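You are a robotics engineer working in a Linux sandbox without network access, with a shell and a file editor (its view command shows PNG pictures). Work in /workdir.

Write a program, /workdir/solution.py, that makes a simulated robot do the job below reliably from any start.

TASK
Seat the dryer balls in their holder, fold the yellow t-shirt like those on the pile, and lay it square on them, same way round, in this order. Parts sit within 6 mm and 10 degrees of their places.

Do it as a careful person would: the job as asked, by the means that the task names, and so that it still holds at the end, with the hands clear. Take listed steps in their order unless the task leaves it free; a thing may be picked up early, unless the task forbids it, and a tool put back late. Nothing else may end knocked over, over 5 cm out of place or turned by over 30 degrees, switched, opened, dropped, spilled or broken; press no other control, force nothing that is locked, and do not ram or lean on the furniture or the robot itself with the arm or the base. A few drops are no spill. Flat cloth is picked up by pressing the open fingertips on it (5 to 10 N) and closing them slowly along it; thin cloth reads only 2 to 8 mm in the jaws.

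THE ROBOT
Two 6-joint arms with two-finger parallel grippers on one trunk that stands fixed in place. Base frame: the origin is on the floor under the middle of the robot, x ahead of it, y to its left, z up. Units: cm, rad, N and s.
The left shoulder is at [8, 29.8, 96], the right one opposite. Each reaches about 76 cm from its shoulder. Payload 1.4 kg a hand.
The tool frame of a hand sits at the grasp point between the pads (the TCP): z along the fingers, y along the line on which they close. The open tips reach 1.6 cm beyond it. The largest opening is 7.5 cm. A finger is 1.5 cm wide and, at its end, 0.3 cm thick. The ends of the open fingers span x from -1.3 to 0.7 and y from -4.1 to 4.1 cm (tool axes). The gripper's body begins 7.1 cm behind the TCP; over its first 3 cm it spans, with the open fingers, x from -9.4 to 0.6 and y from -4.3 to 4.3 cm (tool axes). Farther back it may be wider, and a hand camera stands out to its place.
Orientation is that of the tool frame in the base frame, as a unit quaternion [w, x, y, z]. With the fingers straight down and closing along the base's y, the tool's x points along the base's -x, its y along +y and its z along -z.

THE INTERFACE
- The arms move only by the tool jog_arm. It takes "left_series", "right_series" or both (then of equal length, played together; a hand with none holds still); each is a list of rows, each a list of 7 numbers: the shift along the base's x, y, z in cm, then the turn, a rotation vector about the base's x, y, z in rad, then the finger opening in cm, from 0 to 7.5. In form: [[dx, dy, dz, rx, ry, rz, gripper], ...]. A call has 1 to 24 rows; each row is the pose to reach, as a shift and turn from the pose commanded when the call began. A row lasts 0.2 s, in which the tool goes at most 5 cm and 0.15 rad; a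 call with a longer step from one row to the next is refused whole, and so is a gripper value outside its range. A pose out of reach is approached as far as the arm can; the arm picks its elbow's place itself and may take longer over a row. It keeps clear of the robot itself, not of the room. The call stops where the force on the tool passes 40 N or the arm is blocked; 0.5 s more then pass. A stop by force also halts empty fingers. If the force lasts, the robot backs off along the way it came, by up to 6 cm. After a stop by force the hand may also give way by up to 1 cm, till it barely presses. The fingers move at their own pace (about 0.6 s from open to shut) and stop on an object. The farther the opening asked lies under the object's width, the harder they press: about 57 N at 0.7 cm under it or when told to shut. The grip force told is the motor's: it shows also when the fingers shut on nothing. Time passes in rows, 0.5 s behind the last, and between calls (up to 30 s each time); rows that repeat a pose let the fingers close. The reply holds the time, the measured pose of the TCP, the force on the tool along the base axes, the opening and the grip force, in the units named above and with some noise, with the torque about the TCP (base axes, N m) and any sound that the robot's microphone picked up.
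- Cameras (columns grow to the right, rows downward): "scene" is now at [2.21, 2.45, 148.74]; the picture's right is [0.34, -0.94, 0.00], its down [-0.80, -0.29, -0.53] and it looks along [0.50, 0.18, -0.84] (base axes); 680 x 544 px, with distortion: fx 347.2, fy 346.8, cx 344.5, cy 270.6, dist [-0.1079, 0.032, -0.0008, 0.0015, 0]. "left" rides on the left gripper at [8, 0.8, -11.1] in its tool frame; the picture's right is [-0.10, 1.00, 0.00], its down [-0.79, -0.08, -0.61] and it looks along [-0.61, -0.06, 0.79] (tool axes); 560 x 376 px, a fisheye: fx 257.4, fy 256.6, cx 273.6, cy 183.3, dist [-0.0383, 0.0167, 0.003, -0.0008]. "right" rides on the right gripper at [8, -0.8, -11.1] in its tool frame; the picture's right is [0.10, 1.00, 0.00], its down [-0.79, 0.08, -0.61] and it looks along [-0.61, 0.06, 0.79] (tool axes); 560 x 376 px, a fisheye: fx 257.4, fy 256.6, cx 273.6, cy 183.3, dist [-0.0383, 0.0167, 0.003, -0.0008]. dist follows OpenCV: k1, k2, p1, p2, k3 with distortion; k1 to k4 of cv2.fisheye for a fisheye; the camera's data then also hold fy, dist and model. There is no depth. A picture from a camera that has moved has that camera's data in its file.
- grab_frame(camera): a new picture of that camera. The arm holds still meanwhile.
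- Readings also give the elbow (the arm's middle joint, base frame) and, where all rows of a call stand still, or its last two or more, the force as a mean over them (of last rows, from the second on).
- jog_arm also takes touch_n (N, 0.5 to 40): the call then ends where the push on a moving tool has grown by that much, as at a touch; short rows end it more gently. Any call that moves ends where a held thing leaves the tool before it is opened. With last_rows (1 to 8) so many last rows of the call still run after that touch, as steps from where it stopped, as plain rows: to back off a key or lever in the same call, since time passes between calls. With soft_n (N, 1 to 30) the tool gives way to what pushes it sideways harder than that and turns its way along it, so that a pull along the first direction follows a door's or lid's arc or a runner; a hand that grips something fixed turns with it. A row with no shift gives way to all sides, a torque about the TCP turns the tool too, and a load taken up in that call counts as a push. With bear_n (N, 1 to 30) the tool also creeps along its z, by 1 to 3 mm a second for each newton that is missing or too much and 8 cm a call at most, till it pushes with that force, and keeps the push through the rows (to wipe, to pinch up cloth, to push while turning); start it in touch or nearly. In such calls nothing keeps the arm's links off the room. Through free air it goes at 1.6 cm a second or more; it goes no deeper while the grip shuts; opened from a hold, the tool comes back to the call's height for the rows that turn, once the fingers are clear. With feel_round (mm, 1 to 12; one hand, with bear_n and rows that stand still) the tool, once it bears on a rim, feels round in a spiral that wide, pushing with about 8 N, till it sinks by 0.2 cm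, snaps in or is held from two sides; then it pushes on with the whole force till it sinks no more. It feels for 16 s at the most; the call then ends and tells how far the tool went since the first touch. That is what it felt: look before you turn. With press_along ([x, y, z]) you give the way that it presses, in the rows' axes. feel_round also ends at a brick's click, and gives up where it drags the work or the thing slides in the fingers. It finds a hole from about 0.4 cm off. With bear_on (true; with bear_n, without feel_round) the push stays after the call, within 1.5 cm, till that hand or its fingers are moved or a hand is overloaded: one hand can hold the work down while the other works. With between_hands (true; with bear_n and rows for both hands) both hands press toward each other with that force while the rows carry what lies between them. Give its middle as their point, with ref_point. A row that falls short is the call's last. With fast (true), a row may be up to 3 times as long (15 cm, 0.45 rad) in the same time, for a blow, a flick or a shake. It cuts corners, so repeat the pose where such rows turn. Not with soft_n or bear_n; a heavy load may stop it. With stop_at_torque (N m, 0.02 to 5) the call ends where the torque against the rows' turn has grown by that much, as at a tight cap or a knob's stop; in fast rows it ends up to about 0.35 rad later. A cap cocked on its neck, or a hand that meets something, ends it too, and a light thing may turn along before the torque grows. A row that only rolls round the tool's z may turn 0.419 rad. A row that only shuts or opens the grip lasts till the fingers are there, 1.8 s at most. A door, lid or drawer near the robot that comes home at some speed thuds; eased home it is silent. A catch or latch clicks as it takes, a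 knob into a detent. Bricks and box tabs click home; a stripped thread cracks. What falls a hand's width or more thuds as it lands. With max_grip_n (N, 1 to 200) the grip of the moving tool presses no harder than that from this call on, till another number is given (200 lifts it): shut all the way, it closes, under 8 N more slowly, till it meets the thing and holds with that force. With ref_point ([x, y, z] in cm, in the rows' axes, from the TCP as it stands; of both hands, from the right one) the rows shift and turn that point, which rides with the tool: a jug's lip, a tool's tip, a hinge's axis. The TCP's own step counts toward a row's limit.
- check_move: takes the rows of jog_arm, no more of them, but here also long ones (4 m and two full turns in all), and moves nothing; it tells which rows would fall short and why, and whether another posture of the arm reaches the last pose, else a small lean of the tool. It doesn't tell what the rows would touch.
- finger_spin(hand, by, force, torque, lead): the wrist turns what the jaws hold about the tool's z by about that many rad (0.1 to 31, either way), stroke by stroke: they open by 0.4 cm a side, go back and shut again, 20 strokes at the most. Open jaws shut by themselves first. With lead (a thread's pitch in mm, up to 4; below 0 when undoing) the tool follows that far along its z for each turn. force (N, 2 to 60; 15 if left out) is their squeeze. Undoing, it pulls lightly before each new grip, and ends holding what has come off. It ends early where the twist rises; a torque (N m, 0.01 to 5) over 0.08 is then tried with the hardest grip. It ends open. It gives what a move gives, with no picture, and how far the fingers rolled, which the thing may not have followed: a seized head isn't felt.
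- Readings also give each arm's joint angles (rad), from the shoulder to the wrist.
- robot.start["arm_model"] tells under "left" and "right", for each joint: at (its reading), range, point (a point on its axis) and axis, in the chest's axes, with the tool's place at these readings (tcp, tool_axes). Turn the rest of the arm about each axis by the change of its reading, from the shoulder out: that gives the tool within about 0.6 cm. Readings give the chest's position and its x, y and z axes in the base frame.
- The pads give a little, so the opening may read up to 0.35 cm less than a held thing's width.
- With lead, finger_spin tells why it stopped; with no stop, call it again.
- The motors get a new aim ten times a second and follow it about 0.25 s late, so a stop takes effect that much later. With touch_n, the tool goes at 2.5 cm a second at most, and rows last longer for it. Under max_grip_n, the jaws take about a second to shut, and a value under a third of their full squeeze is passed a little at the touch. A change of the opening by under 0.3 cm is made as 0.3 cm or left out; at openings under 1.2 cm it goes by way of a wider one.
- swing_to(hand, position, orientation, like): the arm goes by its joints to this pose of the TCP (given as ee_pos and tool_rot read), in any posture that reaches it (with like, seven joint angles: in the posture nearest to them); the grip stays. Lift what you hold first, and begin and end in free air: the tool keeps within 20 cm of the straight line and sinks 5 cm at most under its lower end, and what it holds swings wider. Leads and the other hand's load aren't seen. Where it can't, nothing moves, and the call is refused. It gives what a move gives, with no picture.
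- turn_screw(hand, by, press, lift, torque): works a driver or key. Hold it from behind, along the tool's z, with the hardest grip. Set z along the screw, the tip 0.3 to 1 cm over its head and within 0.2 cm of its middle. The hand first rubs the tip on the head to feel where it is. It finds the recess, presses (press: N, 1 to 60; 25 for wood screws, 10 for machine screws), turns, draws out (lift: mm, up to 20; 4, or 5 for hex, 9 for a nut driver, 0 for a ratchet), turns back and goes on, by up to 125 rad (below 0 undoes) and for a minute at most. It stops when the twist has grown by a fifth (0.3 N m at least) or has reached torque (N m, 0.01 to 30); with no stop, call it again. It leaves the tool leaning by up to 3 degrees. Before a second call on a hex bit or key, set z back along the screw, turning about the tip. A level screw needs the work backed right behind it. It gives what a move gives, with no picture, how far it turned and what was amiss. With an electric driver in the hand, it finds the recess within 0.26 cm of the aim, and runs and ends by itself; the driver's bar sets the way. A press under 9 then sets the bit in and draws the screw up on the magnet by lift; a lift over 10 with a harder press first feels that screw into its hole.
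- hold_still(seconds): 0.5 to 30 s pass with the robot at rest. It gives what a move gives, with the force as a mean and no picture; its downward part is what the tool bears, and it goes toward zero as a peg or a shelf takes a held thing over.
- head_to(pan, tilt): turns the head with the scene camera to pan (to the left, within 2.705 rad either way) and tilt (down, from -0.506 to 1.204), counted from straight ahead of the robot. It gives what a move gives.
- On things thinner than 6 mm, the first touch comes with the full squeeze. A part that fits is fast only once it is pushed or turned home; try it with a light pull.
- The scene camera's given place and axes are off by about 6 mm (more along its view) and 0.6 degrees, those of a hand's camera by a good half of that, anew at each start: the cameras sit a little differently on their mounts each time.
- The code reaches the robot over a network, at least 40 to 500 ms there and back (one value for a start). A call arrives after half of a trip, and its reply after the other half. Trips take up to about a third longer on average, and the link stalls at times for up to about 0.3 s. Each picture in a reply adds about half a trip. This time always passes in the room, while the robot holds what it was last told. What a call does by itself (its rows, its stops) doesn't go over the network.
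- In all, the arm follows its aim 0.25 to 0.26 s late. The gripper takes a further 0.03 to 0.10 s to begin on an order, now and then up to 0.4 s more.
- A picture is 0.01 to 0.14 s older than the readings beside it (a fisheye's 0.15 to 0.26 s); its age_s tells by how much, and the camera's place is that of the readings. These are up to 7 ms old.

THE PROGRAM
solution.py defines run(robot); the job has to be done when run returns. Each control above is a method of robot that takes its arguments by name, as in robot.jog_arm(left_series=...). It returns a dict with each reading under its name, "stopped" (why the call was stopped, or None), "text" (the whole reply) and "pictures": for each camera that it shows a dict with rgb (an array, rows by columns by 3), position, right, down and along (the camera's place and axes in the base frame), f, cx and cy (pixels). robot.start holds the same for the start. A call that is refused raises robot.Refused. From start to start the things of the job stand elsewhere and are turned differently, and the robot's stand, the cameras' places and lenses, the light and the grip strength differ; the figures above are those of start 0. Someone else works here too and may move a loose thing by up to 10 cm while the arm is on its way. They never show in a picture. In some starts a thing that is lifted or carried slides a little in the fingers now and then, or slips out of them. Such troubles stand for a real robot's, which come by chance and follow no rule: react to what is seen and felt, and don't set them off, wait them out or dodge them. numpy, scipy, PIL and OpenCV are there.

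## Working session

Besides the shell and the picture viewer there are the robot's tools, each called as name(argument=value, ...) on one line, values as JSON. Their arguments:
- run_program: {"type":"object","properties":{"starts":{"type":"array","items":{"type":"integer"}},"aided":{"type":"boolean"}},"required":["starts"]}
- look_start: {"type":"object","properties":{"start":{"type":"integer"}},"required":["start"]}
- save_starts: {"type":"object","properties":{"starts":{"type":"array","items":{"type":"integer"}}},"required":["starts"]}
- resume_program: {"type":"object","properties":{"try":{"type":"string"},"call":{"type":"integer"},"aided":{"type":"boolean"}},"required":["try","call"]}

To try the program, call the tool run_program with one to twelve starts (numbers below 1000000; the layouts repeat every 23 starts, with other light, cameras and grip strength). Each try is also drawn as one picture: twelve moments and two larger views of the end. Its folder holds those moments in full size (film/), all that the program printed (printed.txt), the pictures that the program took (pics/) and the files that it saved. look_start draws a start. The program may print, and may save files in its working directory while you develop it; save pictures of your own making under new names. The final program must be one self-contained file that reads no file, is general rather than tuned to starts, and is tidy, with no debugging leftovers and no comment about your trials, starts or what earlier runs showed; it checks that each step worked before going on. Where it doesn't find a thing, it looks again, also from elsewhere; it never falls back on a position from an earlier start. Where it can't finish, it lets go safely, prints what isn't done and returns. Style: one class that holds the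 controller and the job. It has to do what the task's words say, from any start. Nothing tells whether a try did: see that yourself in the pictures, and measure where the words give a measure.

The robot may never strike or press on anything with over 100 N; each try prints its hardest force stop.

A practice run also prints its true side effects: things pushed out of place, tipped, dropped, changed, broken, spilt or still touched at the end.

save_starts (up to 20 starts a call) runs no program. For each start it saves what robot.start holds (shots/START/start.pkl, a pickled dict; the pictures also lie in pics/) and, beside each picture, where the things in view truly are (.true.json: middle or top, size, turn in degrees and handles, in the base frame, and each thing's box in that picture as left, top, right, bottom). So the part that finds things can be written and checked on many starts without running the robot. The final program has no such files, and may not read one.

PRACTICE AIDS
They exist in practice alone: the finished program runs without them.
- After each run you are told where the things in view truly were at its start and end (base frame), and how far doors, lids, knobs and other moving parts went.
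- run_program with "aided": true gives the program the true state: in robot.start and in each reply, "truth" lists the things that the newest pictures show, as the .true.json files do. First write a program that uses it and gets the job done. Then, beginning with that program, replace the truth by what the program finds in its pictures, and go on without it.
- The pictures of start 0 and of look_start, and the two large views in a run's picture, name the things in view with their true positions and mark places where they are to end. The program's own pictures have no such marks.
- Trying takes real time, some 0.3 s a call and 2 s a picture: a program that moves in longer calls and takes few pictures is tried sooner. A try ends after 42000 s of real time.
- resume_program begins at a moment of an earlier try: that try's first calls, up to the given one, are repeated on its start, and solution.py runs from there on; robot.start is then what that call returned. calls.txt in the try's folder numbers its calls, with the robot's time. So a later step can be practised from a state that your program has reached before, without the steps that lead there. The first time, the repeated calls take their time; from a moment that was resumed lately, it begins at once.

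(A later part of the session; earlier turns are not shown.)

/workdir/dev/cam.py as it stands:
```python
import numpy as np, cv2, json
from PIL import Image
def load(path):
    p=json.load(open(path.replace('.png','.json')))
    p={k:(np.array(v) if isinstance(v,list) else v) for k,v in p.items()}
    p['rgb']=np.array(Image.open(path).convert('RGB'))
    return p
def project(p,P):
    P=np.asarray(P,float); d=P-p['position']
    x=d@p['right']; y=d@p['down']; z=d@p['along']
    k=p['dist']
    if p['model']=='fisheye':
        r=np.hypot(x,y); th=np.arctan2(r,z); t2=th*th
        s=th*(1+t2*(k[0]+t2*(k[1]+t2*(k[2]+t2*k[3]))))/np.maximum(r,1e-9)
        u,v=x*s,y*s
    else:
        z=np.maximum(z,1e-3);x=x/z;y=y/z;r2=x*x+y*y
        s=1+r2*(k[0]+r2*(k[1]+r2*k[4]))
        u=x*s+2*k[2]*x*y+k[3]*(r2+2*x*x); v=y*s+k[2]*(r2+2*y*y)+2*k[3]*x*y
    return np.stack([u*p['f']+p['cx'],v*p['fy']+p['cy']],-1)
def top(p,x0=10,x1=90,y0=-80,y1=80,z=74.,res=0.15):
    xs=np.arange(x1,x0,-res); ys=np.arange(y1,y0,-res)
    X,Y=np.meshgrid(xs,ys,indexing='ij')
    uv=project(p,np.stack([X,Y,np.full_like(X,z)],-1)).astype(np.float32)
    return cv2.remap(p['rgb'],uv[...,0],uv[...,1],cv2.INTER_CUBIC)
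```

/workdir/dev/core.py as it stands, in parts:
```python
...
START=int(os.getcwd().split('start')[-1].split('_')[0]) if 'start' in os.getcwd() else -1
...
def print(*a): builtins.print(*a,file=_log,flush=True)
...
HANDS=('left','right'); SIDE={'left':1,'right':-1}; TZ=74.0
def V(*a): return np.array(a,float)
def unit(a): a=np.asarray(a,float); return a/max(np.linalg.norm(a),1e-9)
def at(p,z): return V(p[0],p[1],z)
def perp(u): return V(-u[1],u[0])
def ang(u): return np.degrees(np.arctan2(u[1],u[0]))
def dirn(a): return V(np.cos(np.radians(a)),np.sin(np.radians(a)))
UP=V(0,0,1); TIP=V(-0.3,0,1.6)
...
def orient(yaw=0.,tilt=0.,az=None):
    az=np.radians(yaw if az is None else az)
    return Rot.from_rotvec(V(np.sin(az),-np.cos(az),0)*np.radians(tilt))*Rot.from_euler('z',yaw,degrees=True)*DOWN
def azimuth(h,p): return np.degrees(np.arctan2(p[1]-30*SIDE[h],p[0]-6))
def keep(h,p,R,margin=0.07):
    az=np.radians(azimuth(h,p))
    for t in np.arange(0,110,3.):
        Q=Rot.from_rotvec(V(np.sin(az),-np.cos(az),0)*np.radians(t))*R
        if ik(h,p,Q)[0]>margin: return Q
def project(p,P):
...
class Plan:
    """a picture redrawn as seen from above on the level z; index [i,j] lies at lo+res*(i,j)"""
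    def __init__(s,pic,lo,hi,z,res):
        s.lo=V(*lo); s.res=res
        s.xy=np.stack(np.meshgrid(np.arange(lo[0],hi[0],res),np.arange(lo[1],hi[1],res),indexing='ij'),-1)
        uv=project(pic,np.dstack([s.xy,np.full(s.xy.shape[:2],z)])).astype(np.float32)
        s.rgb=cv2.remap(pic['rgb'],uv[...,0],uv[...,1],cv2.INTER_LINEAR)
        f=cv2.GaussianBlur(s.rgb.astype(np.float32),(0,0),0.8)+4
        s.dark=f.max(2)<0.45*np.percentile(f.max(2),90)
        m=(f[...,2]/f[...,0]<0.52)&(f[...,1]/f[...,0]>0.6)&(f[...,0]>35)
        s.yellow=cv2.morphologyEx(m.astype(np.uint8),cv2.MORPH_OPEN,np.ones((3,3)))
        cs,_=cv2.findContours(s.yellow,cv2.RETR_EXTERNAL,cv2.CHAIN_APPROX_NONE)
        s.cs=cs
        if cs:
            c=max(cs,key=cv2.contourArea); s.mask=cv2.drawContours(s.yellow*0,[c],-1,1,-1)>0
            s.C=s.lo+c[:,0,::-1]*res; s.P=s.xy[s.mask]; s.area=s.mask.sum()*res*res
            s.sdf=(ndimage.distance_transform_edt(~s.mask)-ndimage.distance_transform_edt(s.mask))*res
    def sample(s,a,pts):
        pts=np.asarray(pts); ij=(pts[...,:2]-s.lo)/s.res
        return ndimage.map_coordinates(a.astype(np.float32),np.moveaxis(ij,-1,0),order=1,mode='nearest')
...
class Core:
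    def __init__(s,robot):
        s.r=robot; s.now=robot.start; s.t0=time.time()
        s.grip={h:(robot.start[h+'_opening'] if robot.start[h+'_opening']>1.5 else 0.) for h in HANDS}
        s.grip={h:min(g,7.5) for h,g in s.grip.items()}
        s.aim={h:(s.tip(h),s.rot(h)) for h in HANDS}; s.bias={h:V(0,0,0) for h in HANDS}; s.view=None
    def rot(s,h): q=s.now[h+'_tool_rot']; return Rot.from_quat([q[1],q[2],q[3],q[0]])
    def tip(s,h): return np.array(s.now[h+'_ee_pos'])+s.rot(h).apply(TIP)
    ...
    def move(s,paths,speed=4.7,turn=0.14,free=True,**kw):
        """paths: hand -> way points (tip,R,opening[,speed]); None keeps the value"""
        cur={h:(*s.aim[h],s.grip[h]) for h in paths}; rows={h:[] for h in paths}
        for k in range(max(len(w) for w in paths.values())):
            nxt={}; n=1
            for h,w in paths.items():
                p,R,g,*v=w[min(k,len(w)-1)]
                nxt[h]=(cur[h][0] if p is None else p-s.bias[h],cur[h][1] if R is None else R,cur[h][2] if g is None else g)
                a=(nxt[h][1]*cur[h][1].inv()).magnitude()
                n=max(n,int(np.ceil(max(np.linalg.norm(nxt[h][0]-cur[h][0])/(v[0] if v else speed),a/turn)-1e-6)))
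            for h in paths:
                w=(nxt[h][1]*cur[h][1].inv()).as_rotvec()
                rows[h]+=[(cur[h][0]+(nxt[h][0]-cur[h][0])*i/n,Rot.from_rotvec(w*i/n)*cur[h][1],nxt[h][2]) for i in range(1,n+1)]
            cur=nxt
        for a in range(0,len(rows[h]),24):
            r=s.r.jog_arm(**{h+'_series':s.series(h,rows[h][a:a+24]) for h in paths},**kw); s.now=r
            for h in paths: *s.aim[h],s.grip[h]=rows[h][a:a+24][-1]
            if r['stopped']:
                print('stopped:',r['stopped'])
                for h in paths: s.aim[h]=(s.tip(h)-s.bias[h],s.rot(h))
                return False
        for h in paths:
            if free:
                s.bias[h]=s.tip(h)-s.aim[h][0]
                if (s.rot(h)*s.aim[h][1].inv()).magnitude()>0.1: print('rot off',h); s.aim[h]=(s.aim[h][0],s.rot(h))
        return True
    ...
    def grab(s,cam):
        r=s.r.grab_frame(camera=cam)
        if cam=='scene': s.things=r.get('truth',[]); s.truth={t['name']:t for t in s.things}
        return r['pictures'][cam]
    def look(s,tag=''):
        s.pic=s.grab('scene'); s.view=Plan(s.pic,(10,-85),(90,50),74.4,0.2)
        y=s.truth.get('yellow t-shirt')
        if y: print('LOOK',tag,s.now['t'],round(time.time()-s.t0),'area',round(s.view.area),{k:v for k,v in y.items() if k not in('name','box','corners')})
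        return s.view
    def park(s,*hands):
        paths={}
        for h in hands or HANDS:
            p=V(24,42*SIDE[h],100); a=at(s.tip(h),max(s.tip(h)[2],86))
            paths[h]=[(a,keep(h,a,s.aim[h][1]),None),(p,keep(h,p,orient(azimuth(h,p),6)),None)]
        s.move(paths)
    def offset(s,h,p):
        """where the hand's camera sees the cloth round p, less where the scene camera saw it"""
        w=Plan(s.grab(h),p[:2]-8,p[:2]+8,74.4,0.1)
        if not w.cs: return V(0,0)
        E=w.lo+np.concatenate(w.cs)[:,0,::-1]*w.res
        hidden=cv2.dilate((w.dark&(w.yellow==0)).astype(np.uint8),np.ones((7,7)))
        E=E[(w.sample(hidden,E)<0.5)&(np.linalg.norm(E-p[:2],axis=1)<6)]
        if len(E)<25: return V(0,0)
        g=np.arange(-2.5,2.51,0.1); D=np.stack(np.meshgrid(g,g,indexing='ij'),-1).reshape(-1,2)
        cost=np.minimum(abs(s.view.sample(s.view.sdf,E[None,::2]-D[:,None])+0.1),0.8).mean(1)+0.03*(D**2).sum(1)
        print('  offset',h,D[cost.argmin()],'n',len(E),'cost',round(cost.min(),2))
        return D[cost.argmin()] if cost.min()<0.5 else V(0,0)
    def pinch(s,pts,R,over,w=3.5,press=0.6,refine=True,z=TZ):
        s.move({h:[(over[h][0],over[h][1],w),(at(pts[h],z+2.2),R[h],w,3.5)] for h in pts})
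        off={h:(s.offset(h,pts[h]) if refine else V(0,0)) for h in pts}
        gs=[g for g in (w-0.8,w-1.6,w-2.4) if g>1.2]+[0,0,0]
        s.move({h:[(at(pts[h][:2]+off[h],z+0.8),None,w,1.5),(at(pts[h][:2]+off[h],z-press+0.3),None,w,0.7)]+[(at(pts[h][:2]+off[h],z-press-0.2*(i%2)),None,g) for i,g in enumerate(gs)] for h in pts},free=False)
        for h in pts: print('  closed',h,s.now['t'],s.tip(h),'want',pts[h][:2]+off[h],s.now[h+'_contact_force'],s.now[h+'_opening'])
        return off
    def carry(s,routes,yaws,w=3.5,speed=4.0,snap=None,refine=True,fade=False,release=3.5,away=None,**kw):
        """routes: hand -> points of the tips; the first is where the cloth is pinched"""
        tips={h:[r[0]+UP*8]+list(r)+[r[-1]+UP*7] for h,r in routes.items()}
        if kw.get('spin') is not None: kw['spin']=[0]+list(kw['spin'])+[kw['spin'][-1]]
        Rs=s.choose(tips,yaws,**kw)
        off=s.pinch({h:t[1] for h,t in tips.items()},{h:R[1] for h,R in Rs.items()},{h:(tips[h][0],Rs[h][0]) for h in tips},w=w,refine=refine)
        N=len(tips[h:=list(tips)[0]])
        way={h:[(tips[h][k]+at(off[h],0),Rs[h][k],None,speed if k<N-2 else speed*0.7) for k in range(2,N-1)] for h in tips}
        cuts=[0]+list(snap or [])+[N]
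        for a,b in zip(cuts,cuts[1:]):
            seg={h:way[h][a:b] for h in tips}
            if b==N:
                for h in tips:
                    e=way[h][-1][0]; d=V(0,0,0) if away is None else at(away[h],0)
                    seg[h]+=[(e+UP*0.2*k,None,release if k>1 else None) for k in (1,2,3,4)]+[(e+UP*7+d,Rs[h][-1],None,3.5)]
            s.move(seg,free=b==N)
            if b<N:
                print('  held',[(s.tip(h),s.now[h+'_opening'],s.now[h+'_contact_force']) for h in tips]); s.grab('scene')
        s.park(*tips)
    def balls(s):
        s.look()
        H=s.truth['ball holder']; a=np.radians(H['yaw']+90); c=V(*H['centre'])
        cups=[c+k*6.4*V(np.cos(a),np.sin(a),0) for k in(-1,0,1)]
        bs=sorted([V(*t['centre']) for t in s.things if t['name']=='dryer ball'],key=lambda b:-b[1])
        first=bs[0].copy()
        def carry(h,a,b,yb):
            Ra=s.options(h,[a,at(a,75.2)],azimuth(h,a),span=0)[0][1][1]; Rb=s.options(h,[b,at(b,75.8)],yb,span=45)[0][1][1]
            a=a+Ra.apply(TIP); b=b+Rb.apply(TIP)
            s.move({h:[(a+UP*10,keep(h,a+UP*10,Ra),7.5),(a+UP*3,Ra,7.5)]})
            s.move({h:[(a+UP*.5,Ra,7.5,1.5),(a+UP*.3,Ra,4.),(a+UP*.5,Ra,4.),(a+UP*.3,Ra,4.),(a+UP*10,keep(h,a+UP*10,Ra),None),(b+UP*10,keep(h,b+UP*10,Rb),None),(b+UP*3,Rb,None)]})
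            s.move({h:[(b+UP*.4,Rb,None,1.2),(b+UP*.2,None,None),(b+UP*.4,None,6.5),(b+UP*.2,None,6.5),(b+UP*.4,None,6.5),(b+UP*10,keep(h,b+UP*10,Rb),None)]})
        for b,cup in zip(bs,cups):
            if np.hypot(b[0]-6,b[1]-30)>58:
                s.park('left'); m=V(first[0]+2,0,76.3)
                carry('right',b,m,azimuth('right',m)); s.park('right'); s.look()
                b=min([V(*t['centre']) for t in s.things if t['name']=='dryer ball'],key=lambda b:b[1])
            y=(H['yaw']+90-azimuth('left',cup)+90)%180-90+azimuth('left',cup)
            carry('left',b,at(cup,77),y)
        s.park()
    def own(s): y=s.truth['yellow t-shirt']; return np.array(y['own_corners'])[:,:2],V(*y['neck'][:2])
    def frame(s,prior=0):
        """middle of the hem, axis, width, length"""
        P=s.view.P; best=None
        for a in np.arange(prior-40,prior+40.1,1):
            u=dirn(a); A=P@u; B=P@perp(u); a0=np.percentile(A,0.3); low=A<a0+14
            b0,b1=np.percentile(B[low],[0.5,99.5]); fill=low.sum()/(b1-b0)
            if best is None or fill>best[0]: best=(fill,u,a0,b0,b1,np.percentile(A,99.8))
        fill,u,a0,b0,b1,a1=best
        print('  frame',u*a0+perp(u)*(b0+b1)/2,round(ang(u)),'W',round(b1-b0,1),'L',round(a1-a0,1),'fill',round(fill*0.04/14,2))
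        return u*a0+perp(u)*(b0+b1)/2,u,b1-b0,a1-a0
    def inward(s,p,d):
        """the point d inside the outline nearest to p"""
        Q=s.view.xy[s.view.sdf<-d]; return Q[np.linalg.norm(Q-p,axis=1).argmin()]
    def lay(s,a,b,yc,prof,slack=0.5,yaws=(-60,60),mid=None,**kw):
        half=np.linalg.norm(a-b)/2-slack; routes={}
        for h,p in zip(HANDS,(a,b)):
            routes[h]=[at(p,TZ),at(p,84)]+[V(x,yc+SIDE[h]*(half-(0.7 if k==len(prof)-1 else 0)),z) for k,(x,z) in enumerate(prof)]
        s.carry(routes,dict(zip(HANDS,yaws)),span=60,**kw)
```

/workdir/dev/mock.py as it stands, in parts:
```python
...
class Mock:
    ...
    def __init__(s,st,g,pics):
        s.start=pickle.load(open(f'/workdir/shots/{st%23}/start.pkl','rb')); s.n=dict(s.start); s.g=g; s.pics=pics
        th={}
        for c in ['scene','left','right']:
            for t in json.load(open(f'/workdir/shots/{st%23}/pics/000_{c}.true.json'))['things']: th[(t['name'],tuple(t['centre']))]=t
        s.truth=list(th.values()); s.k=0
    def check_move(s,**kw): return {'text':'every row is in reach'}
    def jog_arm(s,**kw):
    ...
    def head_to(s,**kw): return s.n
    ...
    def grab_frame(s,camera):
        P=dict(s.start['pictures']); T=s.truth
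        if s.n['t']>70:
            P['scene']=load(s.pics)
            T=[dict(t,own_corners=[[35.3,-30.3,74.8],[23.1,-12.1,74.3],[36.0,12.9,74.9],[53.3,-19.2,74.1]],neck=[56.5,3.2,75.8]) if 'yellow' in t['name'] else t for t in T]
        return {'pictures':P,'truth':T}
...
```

```bash
cd /workdir; python3 - <<'E'
s=open('dev/core.py').read()
a=s.index("        f=cv2.GaussianBlur(s.rgb"); b=s.index("        s.yellow=")
s=s[:a]+'''        s.uv=uv; f=np.log(cv2.GaussianBlur(pic['rgb'].astype(np.float32),(0,0),0.6)+6)
        c=np.dstack([f[...,0]-f[...,1],f[...,1]-f[...,2],f[...,1]])
        grey=(abs(c[...,0]-0.05)<0.2)&(abs(c[...,1]-0.1)<0.25); grey&=c[...,2]>np.percentile(c[...,2][grey],60)
        s.a,s.b,s.v=np.moveaxis(cv2.remap(c-np.median(c[grey],0),uv[...,0],uv[...,1],cv2.INTER_LINEAR),-1,0)
        m=(s.b>0.40)&(s.a<0.65*s.b)&(s.a>-0.1)
'''+s[b:]
a=s.index("    def offset(s,h,p):"); b=s.index("    def pinch(")
s=s[:a]+'''    def fingers(s,h,pic):
        m=np.zeros(pic['rgb'].shape[:2],np.uint8); R=s.rot(h); o=s.tip(h)-R.apply(TIP); w=s.now[h+'_opening']/2
        for k in (1,-1):
            P=[(x,k*y,2.0) for x in (-1.0,0.6) for y in (w-0.45,w+0.7)]+[(x,k*y,-5) for x in (-3,0.8) for y in (w-0.4,w+3.4)]
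            cv2.fillConvexPoly(m,cv2.convexHull(project(pic,o+R.apply(P)).astype(np.int32)),1)
        m[250:]=1; m[cv2.dilate((pic['rgb'].max(2)<8).astype(np.uint8),np.ones((9,9)))>0]=1
        return m
    def offset(s,h,p):
        """where the hand's camera sees the cloth round p, less where the scene camera saw it"""
        pic=s.grab(h); w=Plan(pic,p[:2]-8,p[:2]+8,74.4,0.1); s.dbg=w
        if not w.cs: return V(0,0)
        E=w.lo+np.concatenate(w.cs)[:,0,::-1]*w.res
        w.hidden=cv2.remap(s.fingers(h,pic),w.uv[...,0],w.uv[...,1],cv2.INTER_NEAREST,borderValue=1)
        E=E[(w.sample(w.hidden,E)<0.5)&(np.linalg.norm(E-p[:2],axis=1)<6.5)]
        if len(E)<25: print('  offset',h,'none'); return V(0,0)
        g=np.arange(-2.5,2.51,0.1); D=np.stack(np.meshgrid(g,g,indexing='ij'),-1).reshape(-1,2)
        cost=np.minimum(abs(s.view.sample(s.view.sdf,E[None,::2]-s.shift[h]-D[:,None])+0.1),0.8).mean(1)+0.03*(D**2).sum(1)
        d=D[cost.argmin()]; print('  offset',h,s.shift[h]+d,'n',len(E),'cost',round(cost.min(),2))
        if cost.min()>0.45: return V(0,0)
        s.shift[h]=s.shift[h]+d*0.7
        return d
'''+s[b:]
s=s.replace("s.view=None\n","s.view=None; s.shift={h:V(0,0) for h in HANDS}\n")
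s=s.replace("            if r['stopped']:\n                print('stopped:',r['stopped'])","            short=[k+': '+str(r[k]) for k in r if 'reach' in k or 'short' in k]\n            if r['stopped'] or short:\n                print('stopped:',r['stopped'],short)")
s=s.replace("tips={h:[r[0]+UP*8]+list(r)+[r[-1]+UP*7] for h,r in routes.items()}","tips={h:[p+at(s.shift[h],0) for p in [r[0]+UP*8]+list(r)+[r[-1]+UP*7]] for h,r in routes.items()}")
s=s.replace("(at(pts[h],z+2.2),R[h],w,3.5)","(at(pts[h],z+3.0),R[h],w,3.5)")
s=s.replace("way={h:[(tips[h][k]+at(off[h],0),Rs[h][k],None,speed if k<N-2 else speed*0.7) for k in range(2,N-1)] for h in tips}","way={h:[(tips[h][k]+at(off[h],0),Rs[h][k],None,speeds[k-2] if speeds else speed if k<N-2 else speed*0.7) for k in range(2,N-1)] for h in tips}")
s=s.replace("fade=False,","speeds=None,z=TZ,").replace("w=w,refine=refine)","w=w,refine=refine,z=z)")
s=s.replace("            s.move(seg,free=b==N)\n","            s.move(seg,free=b==N,fast=bool(speeds and max(speeds)>5))\n")
s=s.replace("for a in range(0,len(rows[h]),24):","if not kw.get('fast'): kw.pop('fast',0)\n        for a in range(0,len(rows[h]),24):")
s=s.replace("(half-(0.7 if k==len(prof)-1 else 0))","(half-(0.3 if k==len(prof)-1 else 0))")
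a=s.index("        for b,cup in zip(bs,cups):"); b=s.index("    def own(s)")
s=s[:a]+'''        for k,cup in enumerate(cups):
            for tries in range(3):
                s.look(); H=s.truth['ball holder']; c=V(*H['centre']); a=np.radians(H['yaw']+90); cup=c+(k-1)*6.4*V(np.cos(a),np.sin(a),0)
                b=max([V(*t['centre']) for t in s.things if t['name']=='dryer ball' and t['centre'][2]<76.6],key=lambda b:b[1])
                if np.hypot(b[0]-6,b[1]-30)<58: break
                m=V(first[0],0,76.3); carry('right',b,m,azimuth('right',m)); s.park('right')
            y=(H['yaw']+90-azimuth('left',cup)+90)%180-90+azimuth('left',cup)
            carry('left',b,at(cup,77),y); s.park('left')
'''+s[b:]
s=s.replace("s.move({h:[(a+UP*.5,Ra,7.5,1.5),","ok=s.move({h:[(a+UP*.5,Ra,7.5,1.5),").replace("            s.move({h:[(b+UP*.4,Rb,None,1.2)","            if not ok: return s.move({h:[(s.tip(h)+UP*8,None,7.5)]})\n            s.move({h:[(b+UP*.4,Rb,None,1.2)")
open('dev/core.py','w').write(s)
E
cat > dev/e9.py <<'E'
def tractrix(end,th,th0,start,ell=17.,alpha=30.):
    """points and headings of a dragged corner that ends at end with heading th, coming with heading th0"""
    pts=[(end,th)]; sg=np.sign(th-th0); p=end
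    while sg*(th-th0)>0.1:
        ds=min(6.,np.radians(abs(th-th0))*ell/np.sin(np.radians(alpha))); dth=sg*np.degrees(ds*np.sin(np.radians(alpha))/ell)
        p=p-ds*dirn(th-dth/2+sg*alpha); th-=dth; pts.append((p,th))
    return pts[::-1]
def run(robot):
    b=Core(robot); b.park(); robot.head_to(pan=0.0,tilt=0.95); b.balls(); b.look('balls')
    var=START//23%6
    YC=-3; XH=29
    oc,n=b.own(); c=V(*b.truth['yellow t-shirt']['centre'][:2]); far=V(*b.truth['yellow t-shirt']['corners'][3][:2])
    nk=n+unit(c-n)*2.0; sl=far+unit(c-far)*2.0
    b.lay(nk,sl,YC-3,[(32,112),(27,106),(41,86),(59,75.5)],slack=np.linalg.norm(nk-sl)/2-9.5,yaws=(-60,30),w=4,refine=False,speed=4.7); b.look('s1')
    oc,n=b.own(); o=[b.inward(p,1.0) for p in sorted(oc[2:],key=lambda p:-p[1])]
    b.lay(*o,YC,[(33,107),(27,102),(39,85),(54,75.3)],slack=np.linalg.norm(o[0]-o[1])/2-19,yaws=(-45,45),speed=4.5); b.look('sleeves')
    o,u,W,L=b.frame(0); C=b.view.C; C=C[(C-o)@u<9]
    pts=[b.inward(C[(C@(-u+sg*perp(u))).argmax()],1.1) for sg in (1,-1)]
    XF=[64,64,60,67,62,64][var]
    if var in(0,3): prof=[(XF-14,114),(XF,114),(XF-10,105),(XH+13,85),(XH+1,75.3)]; sp=[4.7,4.7,4.7,4.7,4.5,3]
    elif var in(1,5): prof=[(XF-14,100),(XF-14,114),(XF,114),(XF-10,105),(XH+13,85),(XH+1,75.3)]; sp=[4.7,4.7,4.7,4.7,4.7,4.5,3]
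    else: prof=[(XF-21,100),(XF-21,114),(XF,114),(XF-10,104),(XH+11,85),(XH+1,75.3)]; sp=[4.7,4.7,4.7,7.1,7.5,4.5,3]
    b.lay(*pts,YC,prof,slack=[0,0,0,-.4,-.4,-.4][var],yaws=(-75,75),speeds=sp); b.look('hem')
    F=8.6
    def arc(a,e,sg,a1=None):
        r=e-F; a1=a if a1 is None else a1
        return [W(a,sg*e)]+[W(a+(a1-a)*t/180,sg*(F+r*np.cos(np.radians(t))),74.6+r*0.8*np.sin(np.radians(t))) for t in (45,90,135)]+[W(a1,sg*(F-r+0.8),75.3)]
    o,u,Wd,L=b.frame(); v=perp(u); yaw=ang(u)
    W=lambda a,bb,z=74: at(o+u*a+v*bb,z)
    for h in HANDS:
        sg=SIDE[h]; C=np.c_[(b.view.C-o)@u,(b.view.C-o)@v*sg]
        up=C[C[:,0]>14]; q=up[up[:,1]>up[:,1].max()-1.0].mean(0); q=b.inward(W(q[0],sg*q[1])[:2],0.8); q=V((q-o)@u,(q-o)@v*sg)
        print('  sleeve',h,q)
        b.carry({h:arc(q[0],q[1],sg,q[0]-1)},{h:yaw},speed=3.2,span=30); b.look('sleeve')
        o,u,Wd,L=b.frame(yaw,Wd,-sg); v=perp(u); yaw=ang(u)
        C=np.c_[(b.view.C-o)@u,(b.view.C-o)@v*sg]; e=np.median(C[(abs(C[:,0]-2.5)<1)&(C[:,1]>5),1])-0.7
        b.carry({h:arc(2.0,e,sg,1.6)},{h:yaw},speed=3,span=30); b.look('corner')
        if h=='left': o,u,Wd,L=b.frame(yaw,Wd,-1); v=perp(u); yaw=ang(u)
    o,u,Wd,L=b.frame(yaw); v=perp(u); yaw=ang(u)
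    e=min(Wd/2-1.6,8)
    def over(a0,a1):
        f=(a0+a1)/2; r=f-a0
        return [(a0,74)]+[(f-r*np.cos(t),74.5+abs(r)*.8*np.sin(t)) for t in np.radians([30,60,90,120,150])]+[(a1,76)]
    if var in(3,4):
        prof=[(a-min(k,3)*2,z) for k,(a,z) in enumerate(over(0.8,L-2.8))]
        b.carry({h:[W(a,SIDE[h]*e,z) for a,z in prof] for h in HANDS},{'left':yaw-90,'right':yaw+90},span=45,lean=25,speed=3.5)
    else:
        C=np.c_[(b.view.C-o)@u,(b.view.C-o)@v]; top=np.mean([C[abs(C[:,1]-k*e)<.5,0].max() for k in(1,-1)])-1.3
        b.carry({h:[W(a,SIDE[h]*e,z) for a,z in over(top,L-top-0.3)] for h in HANDS},{'left':yaw-45,'right':yaw+45},span=45,lean=25,speed=3.5)
    b.look('half')
    def packet():
        (cx,cy),(w,hh),a=cv2.minAreaRect(b.view.C.astype(np.float32)); c=V(cx,cy); n=b.own()[1]
        a=max((a+90*k for k in range(4)),key=lambda a:dirn(a)@(n-c)); u=dirn(a)
        Wd=np.ptp(b.view.C@perp(u)); L=np.ptp(b.view.C@u); print('  packet',c,round(ang(u)),round(Wd,1),round(L,1)); return c,u,Wd,L
    c,u,Wd,L=packet(); v=perp(u); yaw=ang(u)
    PC=V(47.6,-49.7); ph=-25; d=dirn(ph); dv=perp(d)
    if var==3:
        turn=ph-yaw-180; H=L-0.8; p0=c-u*(L/2-0.8); m=c+u*3
        route=[at(p0,74),at(p0+u*4,86),at(m,74+H+3)]+[at(m+(PC+d*8-m)*k,78+H+2) for k in(.25,.5,.75,1)]+[at(PC+d*4,78.3+H-4),at(PC-d*3,78.3+6),at(PC-d*(L/2-0.8),79.5)]
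        b.carry({'right':route},{'right':yaw+90},spin=[0,0,0]+[turn*k for k in(.25,.5,.75,1,1,1,1)],span=15,speed=3.5,snap=[2],w=4)
    elif var==4:
        H=Wd-0.8; p0=c+v*(Wd/2-0.8); turn=ph-yaw
        route=[at(p0,74),at(p0-v*4,86),at(c-v*5,74+H+3),at(PC+dv*14,78+H+2),at(PC+dv*9,78.3+H+1),at(PC+dv*4,78.3+H-4),at(PC-dv*3,78.3+5),at(PC-dv*(Wd/2-0.8),79.5)]
        b.carry({'right':route},{'right':yaw},spin=[0,0,0]+[turn]*5,span=15,speed=3.5,snap=[2],w=4)
    else:
        k=[(-1,-1),(1,-1),(0,-1),0,0,(-1,-1)][var]
        rel=lambda: V(k[0]*(L/2-1.5),k[1]*(Wd/2-1.3))
        def plan():
            r=rel(); end=PC+d*r[0]+dv*r[1]; th=ph+ang(r)
            return min((tractrix(end,th,t0,c) for t0 in np.arange(-140,-30,2.)),key=lambda T:abs((c-T[0][0])@perp(dirn(T[0][1]))))
        T=plan(); turn=(T[0][1]-ang(rel())-yaw+180)%360-180; print('  twist',turn,T)
        h='right'; y0=azimuth(h,c)-turn/2; R=orient(y0); p=at(c+b.shift[h],76.3)
        b.move({h:[(p+UP*6,R,7.5),(p,R,7.5,2.5)]})
        rows=[[0,0,0,0,0,0,7.5]]*5; b.now=robot.jog_arm(right_series=rows,bear_n=[4,6,4,0,0,8][var]); b.aim[h]=(b.tip(h)-b.bias[h]-UP*.3,b.aim[h][1]); print('  pressed',b.tip(h),b.now['right_contact_force'],b.now['t'])
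        b.move({h:[(None,orient(y0+turn*q),None) for q in(.33,.67,1)]+[(b.tip(h)+UP*6,None,None)]}); b.park(h); b.look('twist')
        c,u,Wd,L=packet(); v=perp(u); r=rel(); p0=b.inward(c+u*r[0]+v*r[1],1.1); T=plan(); th0=ang(p0-c)
        T=[(p0,th0),(p0+unit(T[0][0]-p0)*7,T[0][1])]+T
        zs=[74]+[80.5 if var!=2 else 83]*(len(T)-2)+[79.5]
        b.carry({h:[at(p,z) for (p,_),z in zip(T,zs)]},{h:th0+90},spin=[(t-th0+180)%360-180 for _,t in T],span=30,speed=2.5,w=4)
    robot.head_to(pan=-0.6,tilt=0.95)
    p=at(PC+d*2,96); b.move({'right':[(p,keep('right',p,orient(ph,25)),7.5)]}); b.grab('right')
    p=V(20,-8,100); b.move({'right':[(p,keep('right',p,orient(40)),7.5)]}); b.look('end')
E
python3 - <<'E'
s=open('/workdir/dev/core.py').read()
a=s.index("    def frame("); b=s.index("    def inward(")
s=s[:a]+'''    def frame(s,prior=0,width=None,side=0):
        """middle of the hem, axis, width, length; with side, that edge lies width/2 from the axis"""
        P=s.view.P; C=s.view.C; best=None
        for a in np.arange(prior-30,prior+30.1,1):
            u=dirn(a); A=P@u; B=P@perp(u); a0=np.percentile(A,0.5)-0.15; low=A<a0+16
            b0,b1=np.percentile(B[low],[0.7,99.3])+V(-.15,.15)
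            if side: fill=(low&(B*side>max(b0*side,b1*side)-10)).sum()/10
            else: fill=low.sum()/(b1-b0)
            if best is None or fill>best[0]: best=(fill,u,a0,b0,b1,A.max()-0.2)
        fill,u,a0,b0,b1,a1=best
        if side>0: b0=b1-width
        if side<0: b1=b0+width
        print('  frame',u*a0+perp(u)*(b0+b1)/2,round(ang(u)),'W',round(b1-b0,1),'L',round(a1-a0,1),'fill',round(fill*0.04/16,2))
        return u*a0+perp(u)*(b0+b1)/2,u,b1-b0,a1-a0
'''+s[b:]
open('/workdir/dev/core.py','w').write(s)
s=open('/workdir/dev/e9.py').read()
s=s.replace("o,u,Wd,L=b.frame(yaw,Wd,-sg);","o,u,Wd,L=b.frame(yaw,Wd if h=='left' else 2*Fl,-sg);")
s=s.replace("        if h=='left': o,u,Wd,L=b.frame(yaw,Wd,-1); v=perp(u); yaw=ang(u)","        if h=='left':\n            o,u,Wd,L=b.frame(yaw,Wd,-1); v=perp(u); yaw=ang(u); C=np.c_[(b.view.C-o)@u,(b.view.C-o)@v]; Fl=np.median(C[(abs(C[:,0]-9)<7)&(C[:,1]>3),1]); print('  Fl',Fl)")
open('/workdir/dev/e9.py','w').write(s)
s=open('/workdir/dev/mock.py').read()
s=s.replace("s.n['t']>70","s.n['t']>75").replace("s.truth=list(th.values())","s.truth=list(th.values()); s.truth=[dict(t,centre=[40,10,76.3]) if t['name']=='dryer ball' else t for t in s.truth]")
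s=s.replace("if s.n['t']>75:","if s.n['t']>50:").replace("P['scene']=load(s.pics)","P['scene']=load(s.pics if s.n['t']<150 else 'runs/013_start103/pics/098_scene.png')")
open('/workdir/dev/mock.py','w').write(s)
E
cat dev/core.py dev/e9.py > solution.py; V=1 python3 dev/mock.py runs/013_start11/pics/049_scene.png 16 | grep -v "closed\|offset" | cut -c1-150;  python3 dev/mock.py runs/013_start11/pics/049_scene.png 39 62 85 108 131
```

```text
== 16
LOOK  2.5 0 area 133 {'centre': [42.9, -7.6, 76.4], 'top_z': 81.0, 'own_corners': [[41.5, -5.2, 74.2], [37.8, -0.2, 74.3], [40.0, 0.4, 74.4], [47.9, -
LOOK  2.5 0 area 133 {'centre': [42.9, -7.6, 76.4], 'top_z': 81.0, 'own_corners': [[41.5, -5.2, 74.2], [37.8, -0.2, 74.3], [40.0, 0.4, 74.4], [47.9, -
LOOK  15.5 0 area 133 {'centre': [42.9, -7.6, 76.4], 'top_z': 81.0, 'own_corners': [[41.5, -5.2, 74.2], [37.8, -0.2, 74.3], [40.0, 0.4, 74.4], [47.9, 
LOOK  28.5 0 area 133 {'centre': [42.9, -7.6, 76.4], 'top_z': 81.0, 'own_corners': [[41.5, -5.2, 74.2], [37.8, -0.2, 74.3], [40.0, 0.4, 74.4], [47.9, 
LOOK balls 41.5 0 area 133 {'centre': [42.9, -7.6, 76.4], 'top_z': 81.0, 'own_corners': [[41.5, -5.2, 74.2], [37.8, -0.2, 74.3], [40.0, 0.4, 74.4], [4
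  style [(-60, 20), (30, 0)] gap 17.7
LOOK s1 59.0 1 area 923 {'centre': [42.9, -7.6, 76.4], 'top_z': 81.0, 'own_corners': [[35.3, -30.3, 74.8], [23.1, -12.1, 74.3], [36.0, 12.9, 74.9], [5
  style [(-45, 0), (45, 0)] gap 22.5
LOOK sleeves 74.7 1 area 923 {'centre': [42.9, -7.6, 76.4], 'top_z': 81.0, 'own_corners': [[35.3, -30.3, 74.8], [23.1, -12.1, 74.3], [36.0, 12.9, 74.9
  frame [31.1 -7.1] 5 W 26.2 L 36.8 fill 0.97
  style [(-75, 0), (75, 20)] gap 16.8
LOOK hem 93.4 2 area 923 {'centre': [42.9, -7.6, 76.4], 'top_z': 81.0, 'own_corners': [[35.3, -30.3, 74.8], [23.1, -12.1, 74.3], [36.0, 12.9, 74.9], [
  frame [31.1 -7.1] 5 W 26.2 L 36.8 fill 0.97
  sleeve left [23.9 13.1]
  style [(5, 10)] gap 99
LOOK sleeve 105.8 2 area 923 {'centre': [42.9, -7.6, 76.4], 'top_z': 81.0, 'own_corners': [[35.3, -30.3, 74.8], [23.1, -12.1, 74.3], [36.0, 12.9, 74.9
  frame [31.1 -7.1] 5 W 26.2 L 36.8 fill 0.94
  style [(5, 0)] gap 99
LOOK corner 117.0 2 area 923 {'centre': [42.9, -7.6, 76.4], 'top_z': 81.0, 'own_corners': [[35.3, -30.3, 74.8], [23.1, -12.1, 74.3], [36.0, 12.9, 74.9
  frame [31.1 -7.1] 5 W 26.2 L 36.8 fill 0.94
  Fl 13.058775772592554
  sleeve right [26.3 19.5]
  style [(5, 20)] gap 99
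LOOK sleeve 130.2 2 area 923 {'centre': [42.9, -7.6, 76.4], 'top_z': 81.0, 'own_corners': [[35.3, -30.3, 74.8], [23.1, -12.1, 74.3], [36.0, 12.9, 74.9
  frame [30.8 -6.4] 1 W 26.1 L 36.8 fill 1.01
  style [(1, 0)] gap 99
LOOK corner 140.2 2 area 923 {'centre': [42.9, -7.6, 76.4], 'top_z': 81.0, 'own_corners': [[35.3, -30.3, 74.8], [23.1, -12.1, 74.3], [36.0, 12.9, 74.9
  frame [31.1 -7.1] 5 W 26.2 L 36.8 fill 0.97
  style [(-40, 36), (50, 36)] gap 21.4
LOOK half 153.8 2 area 352 {'centre': [42.9, -7.6, 76.4], 'top_z': 81.0, 'own_corners': [[35.3, -30.3, 74.8], [23.1, -12.1, 74.3], [36.0, 12.9, 74.9],
  packet [ 57.4 -10.5] 90 18.8 24.2
  twist 0.6147119420309934 [(array([ 78.6, -15.4]), np.float64(-52.0)), (array([ 78.8, -18. ]), np.float64(-56.39349288722411)), (array([ 78.7, -24. ]
UNREACH right 5 (array([ 54., -13.,  86.]), -1)
UNREACH right 5 (array([ 57., -11.,  78.]), -1)
  pressed [ 57.4 -10.5  76.3] [0.1, -0.4, 0.1] 159.0
UNREACH right 5 (array([ 57., -11.,  78.]), -1)
UNREACH right 2 (array([ 57., -11.,  85.]), -1)
LOOK twist 164.2 2 area 352 {'centre': [42.9, -7.6, 76.4], 'top_z': 81.0, 'own_corners': [[35.3, -30.3, 74.8], [23.1, -12.1, 74.3], [36.0, 12.9, 74.9]
  packet [ 57.4 -10.5] 90 18.8 24.2
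  style [(35, 28)] gap 99
LOOK end 189.8 3 area 352 {'centre': [42.9, -7.6, 76.4], 'top_z': 81.0, 'own_corners': [[35.3, -30.3, 74.8], [23.1, -12.1, 74.3], [36.0, 12.9, 74.9], 
189.8
== 39
UNREACH right 5 (array([ 54., -13.,  86.]), -1)
UNREACH right 5 (array([ 57., -10.,  78.]), -1)
UNREACH right 24 (array([ 57., -10.,  78.]), -1)
UNREACH right 1 (array([ 57., -11.,  86.]), -1)Traceback (most recent call last):
  File "/workdir/dev/mock.py", line 43, in <module>
    print('==',st); m=Mock(st,g,sys.argv[1]); g['run'](m); print(m.n['t'])
                                              ~~~~~~~~^^^
  File "<string>", line 339, in run
  File "<string>", line 201, in carry
  File "<string>", line 153, in choose
Stop: no way to hold the hands
```

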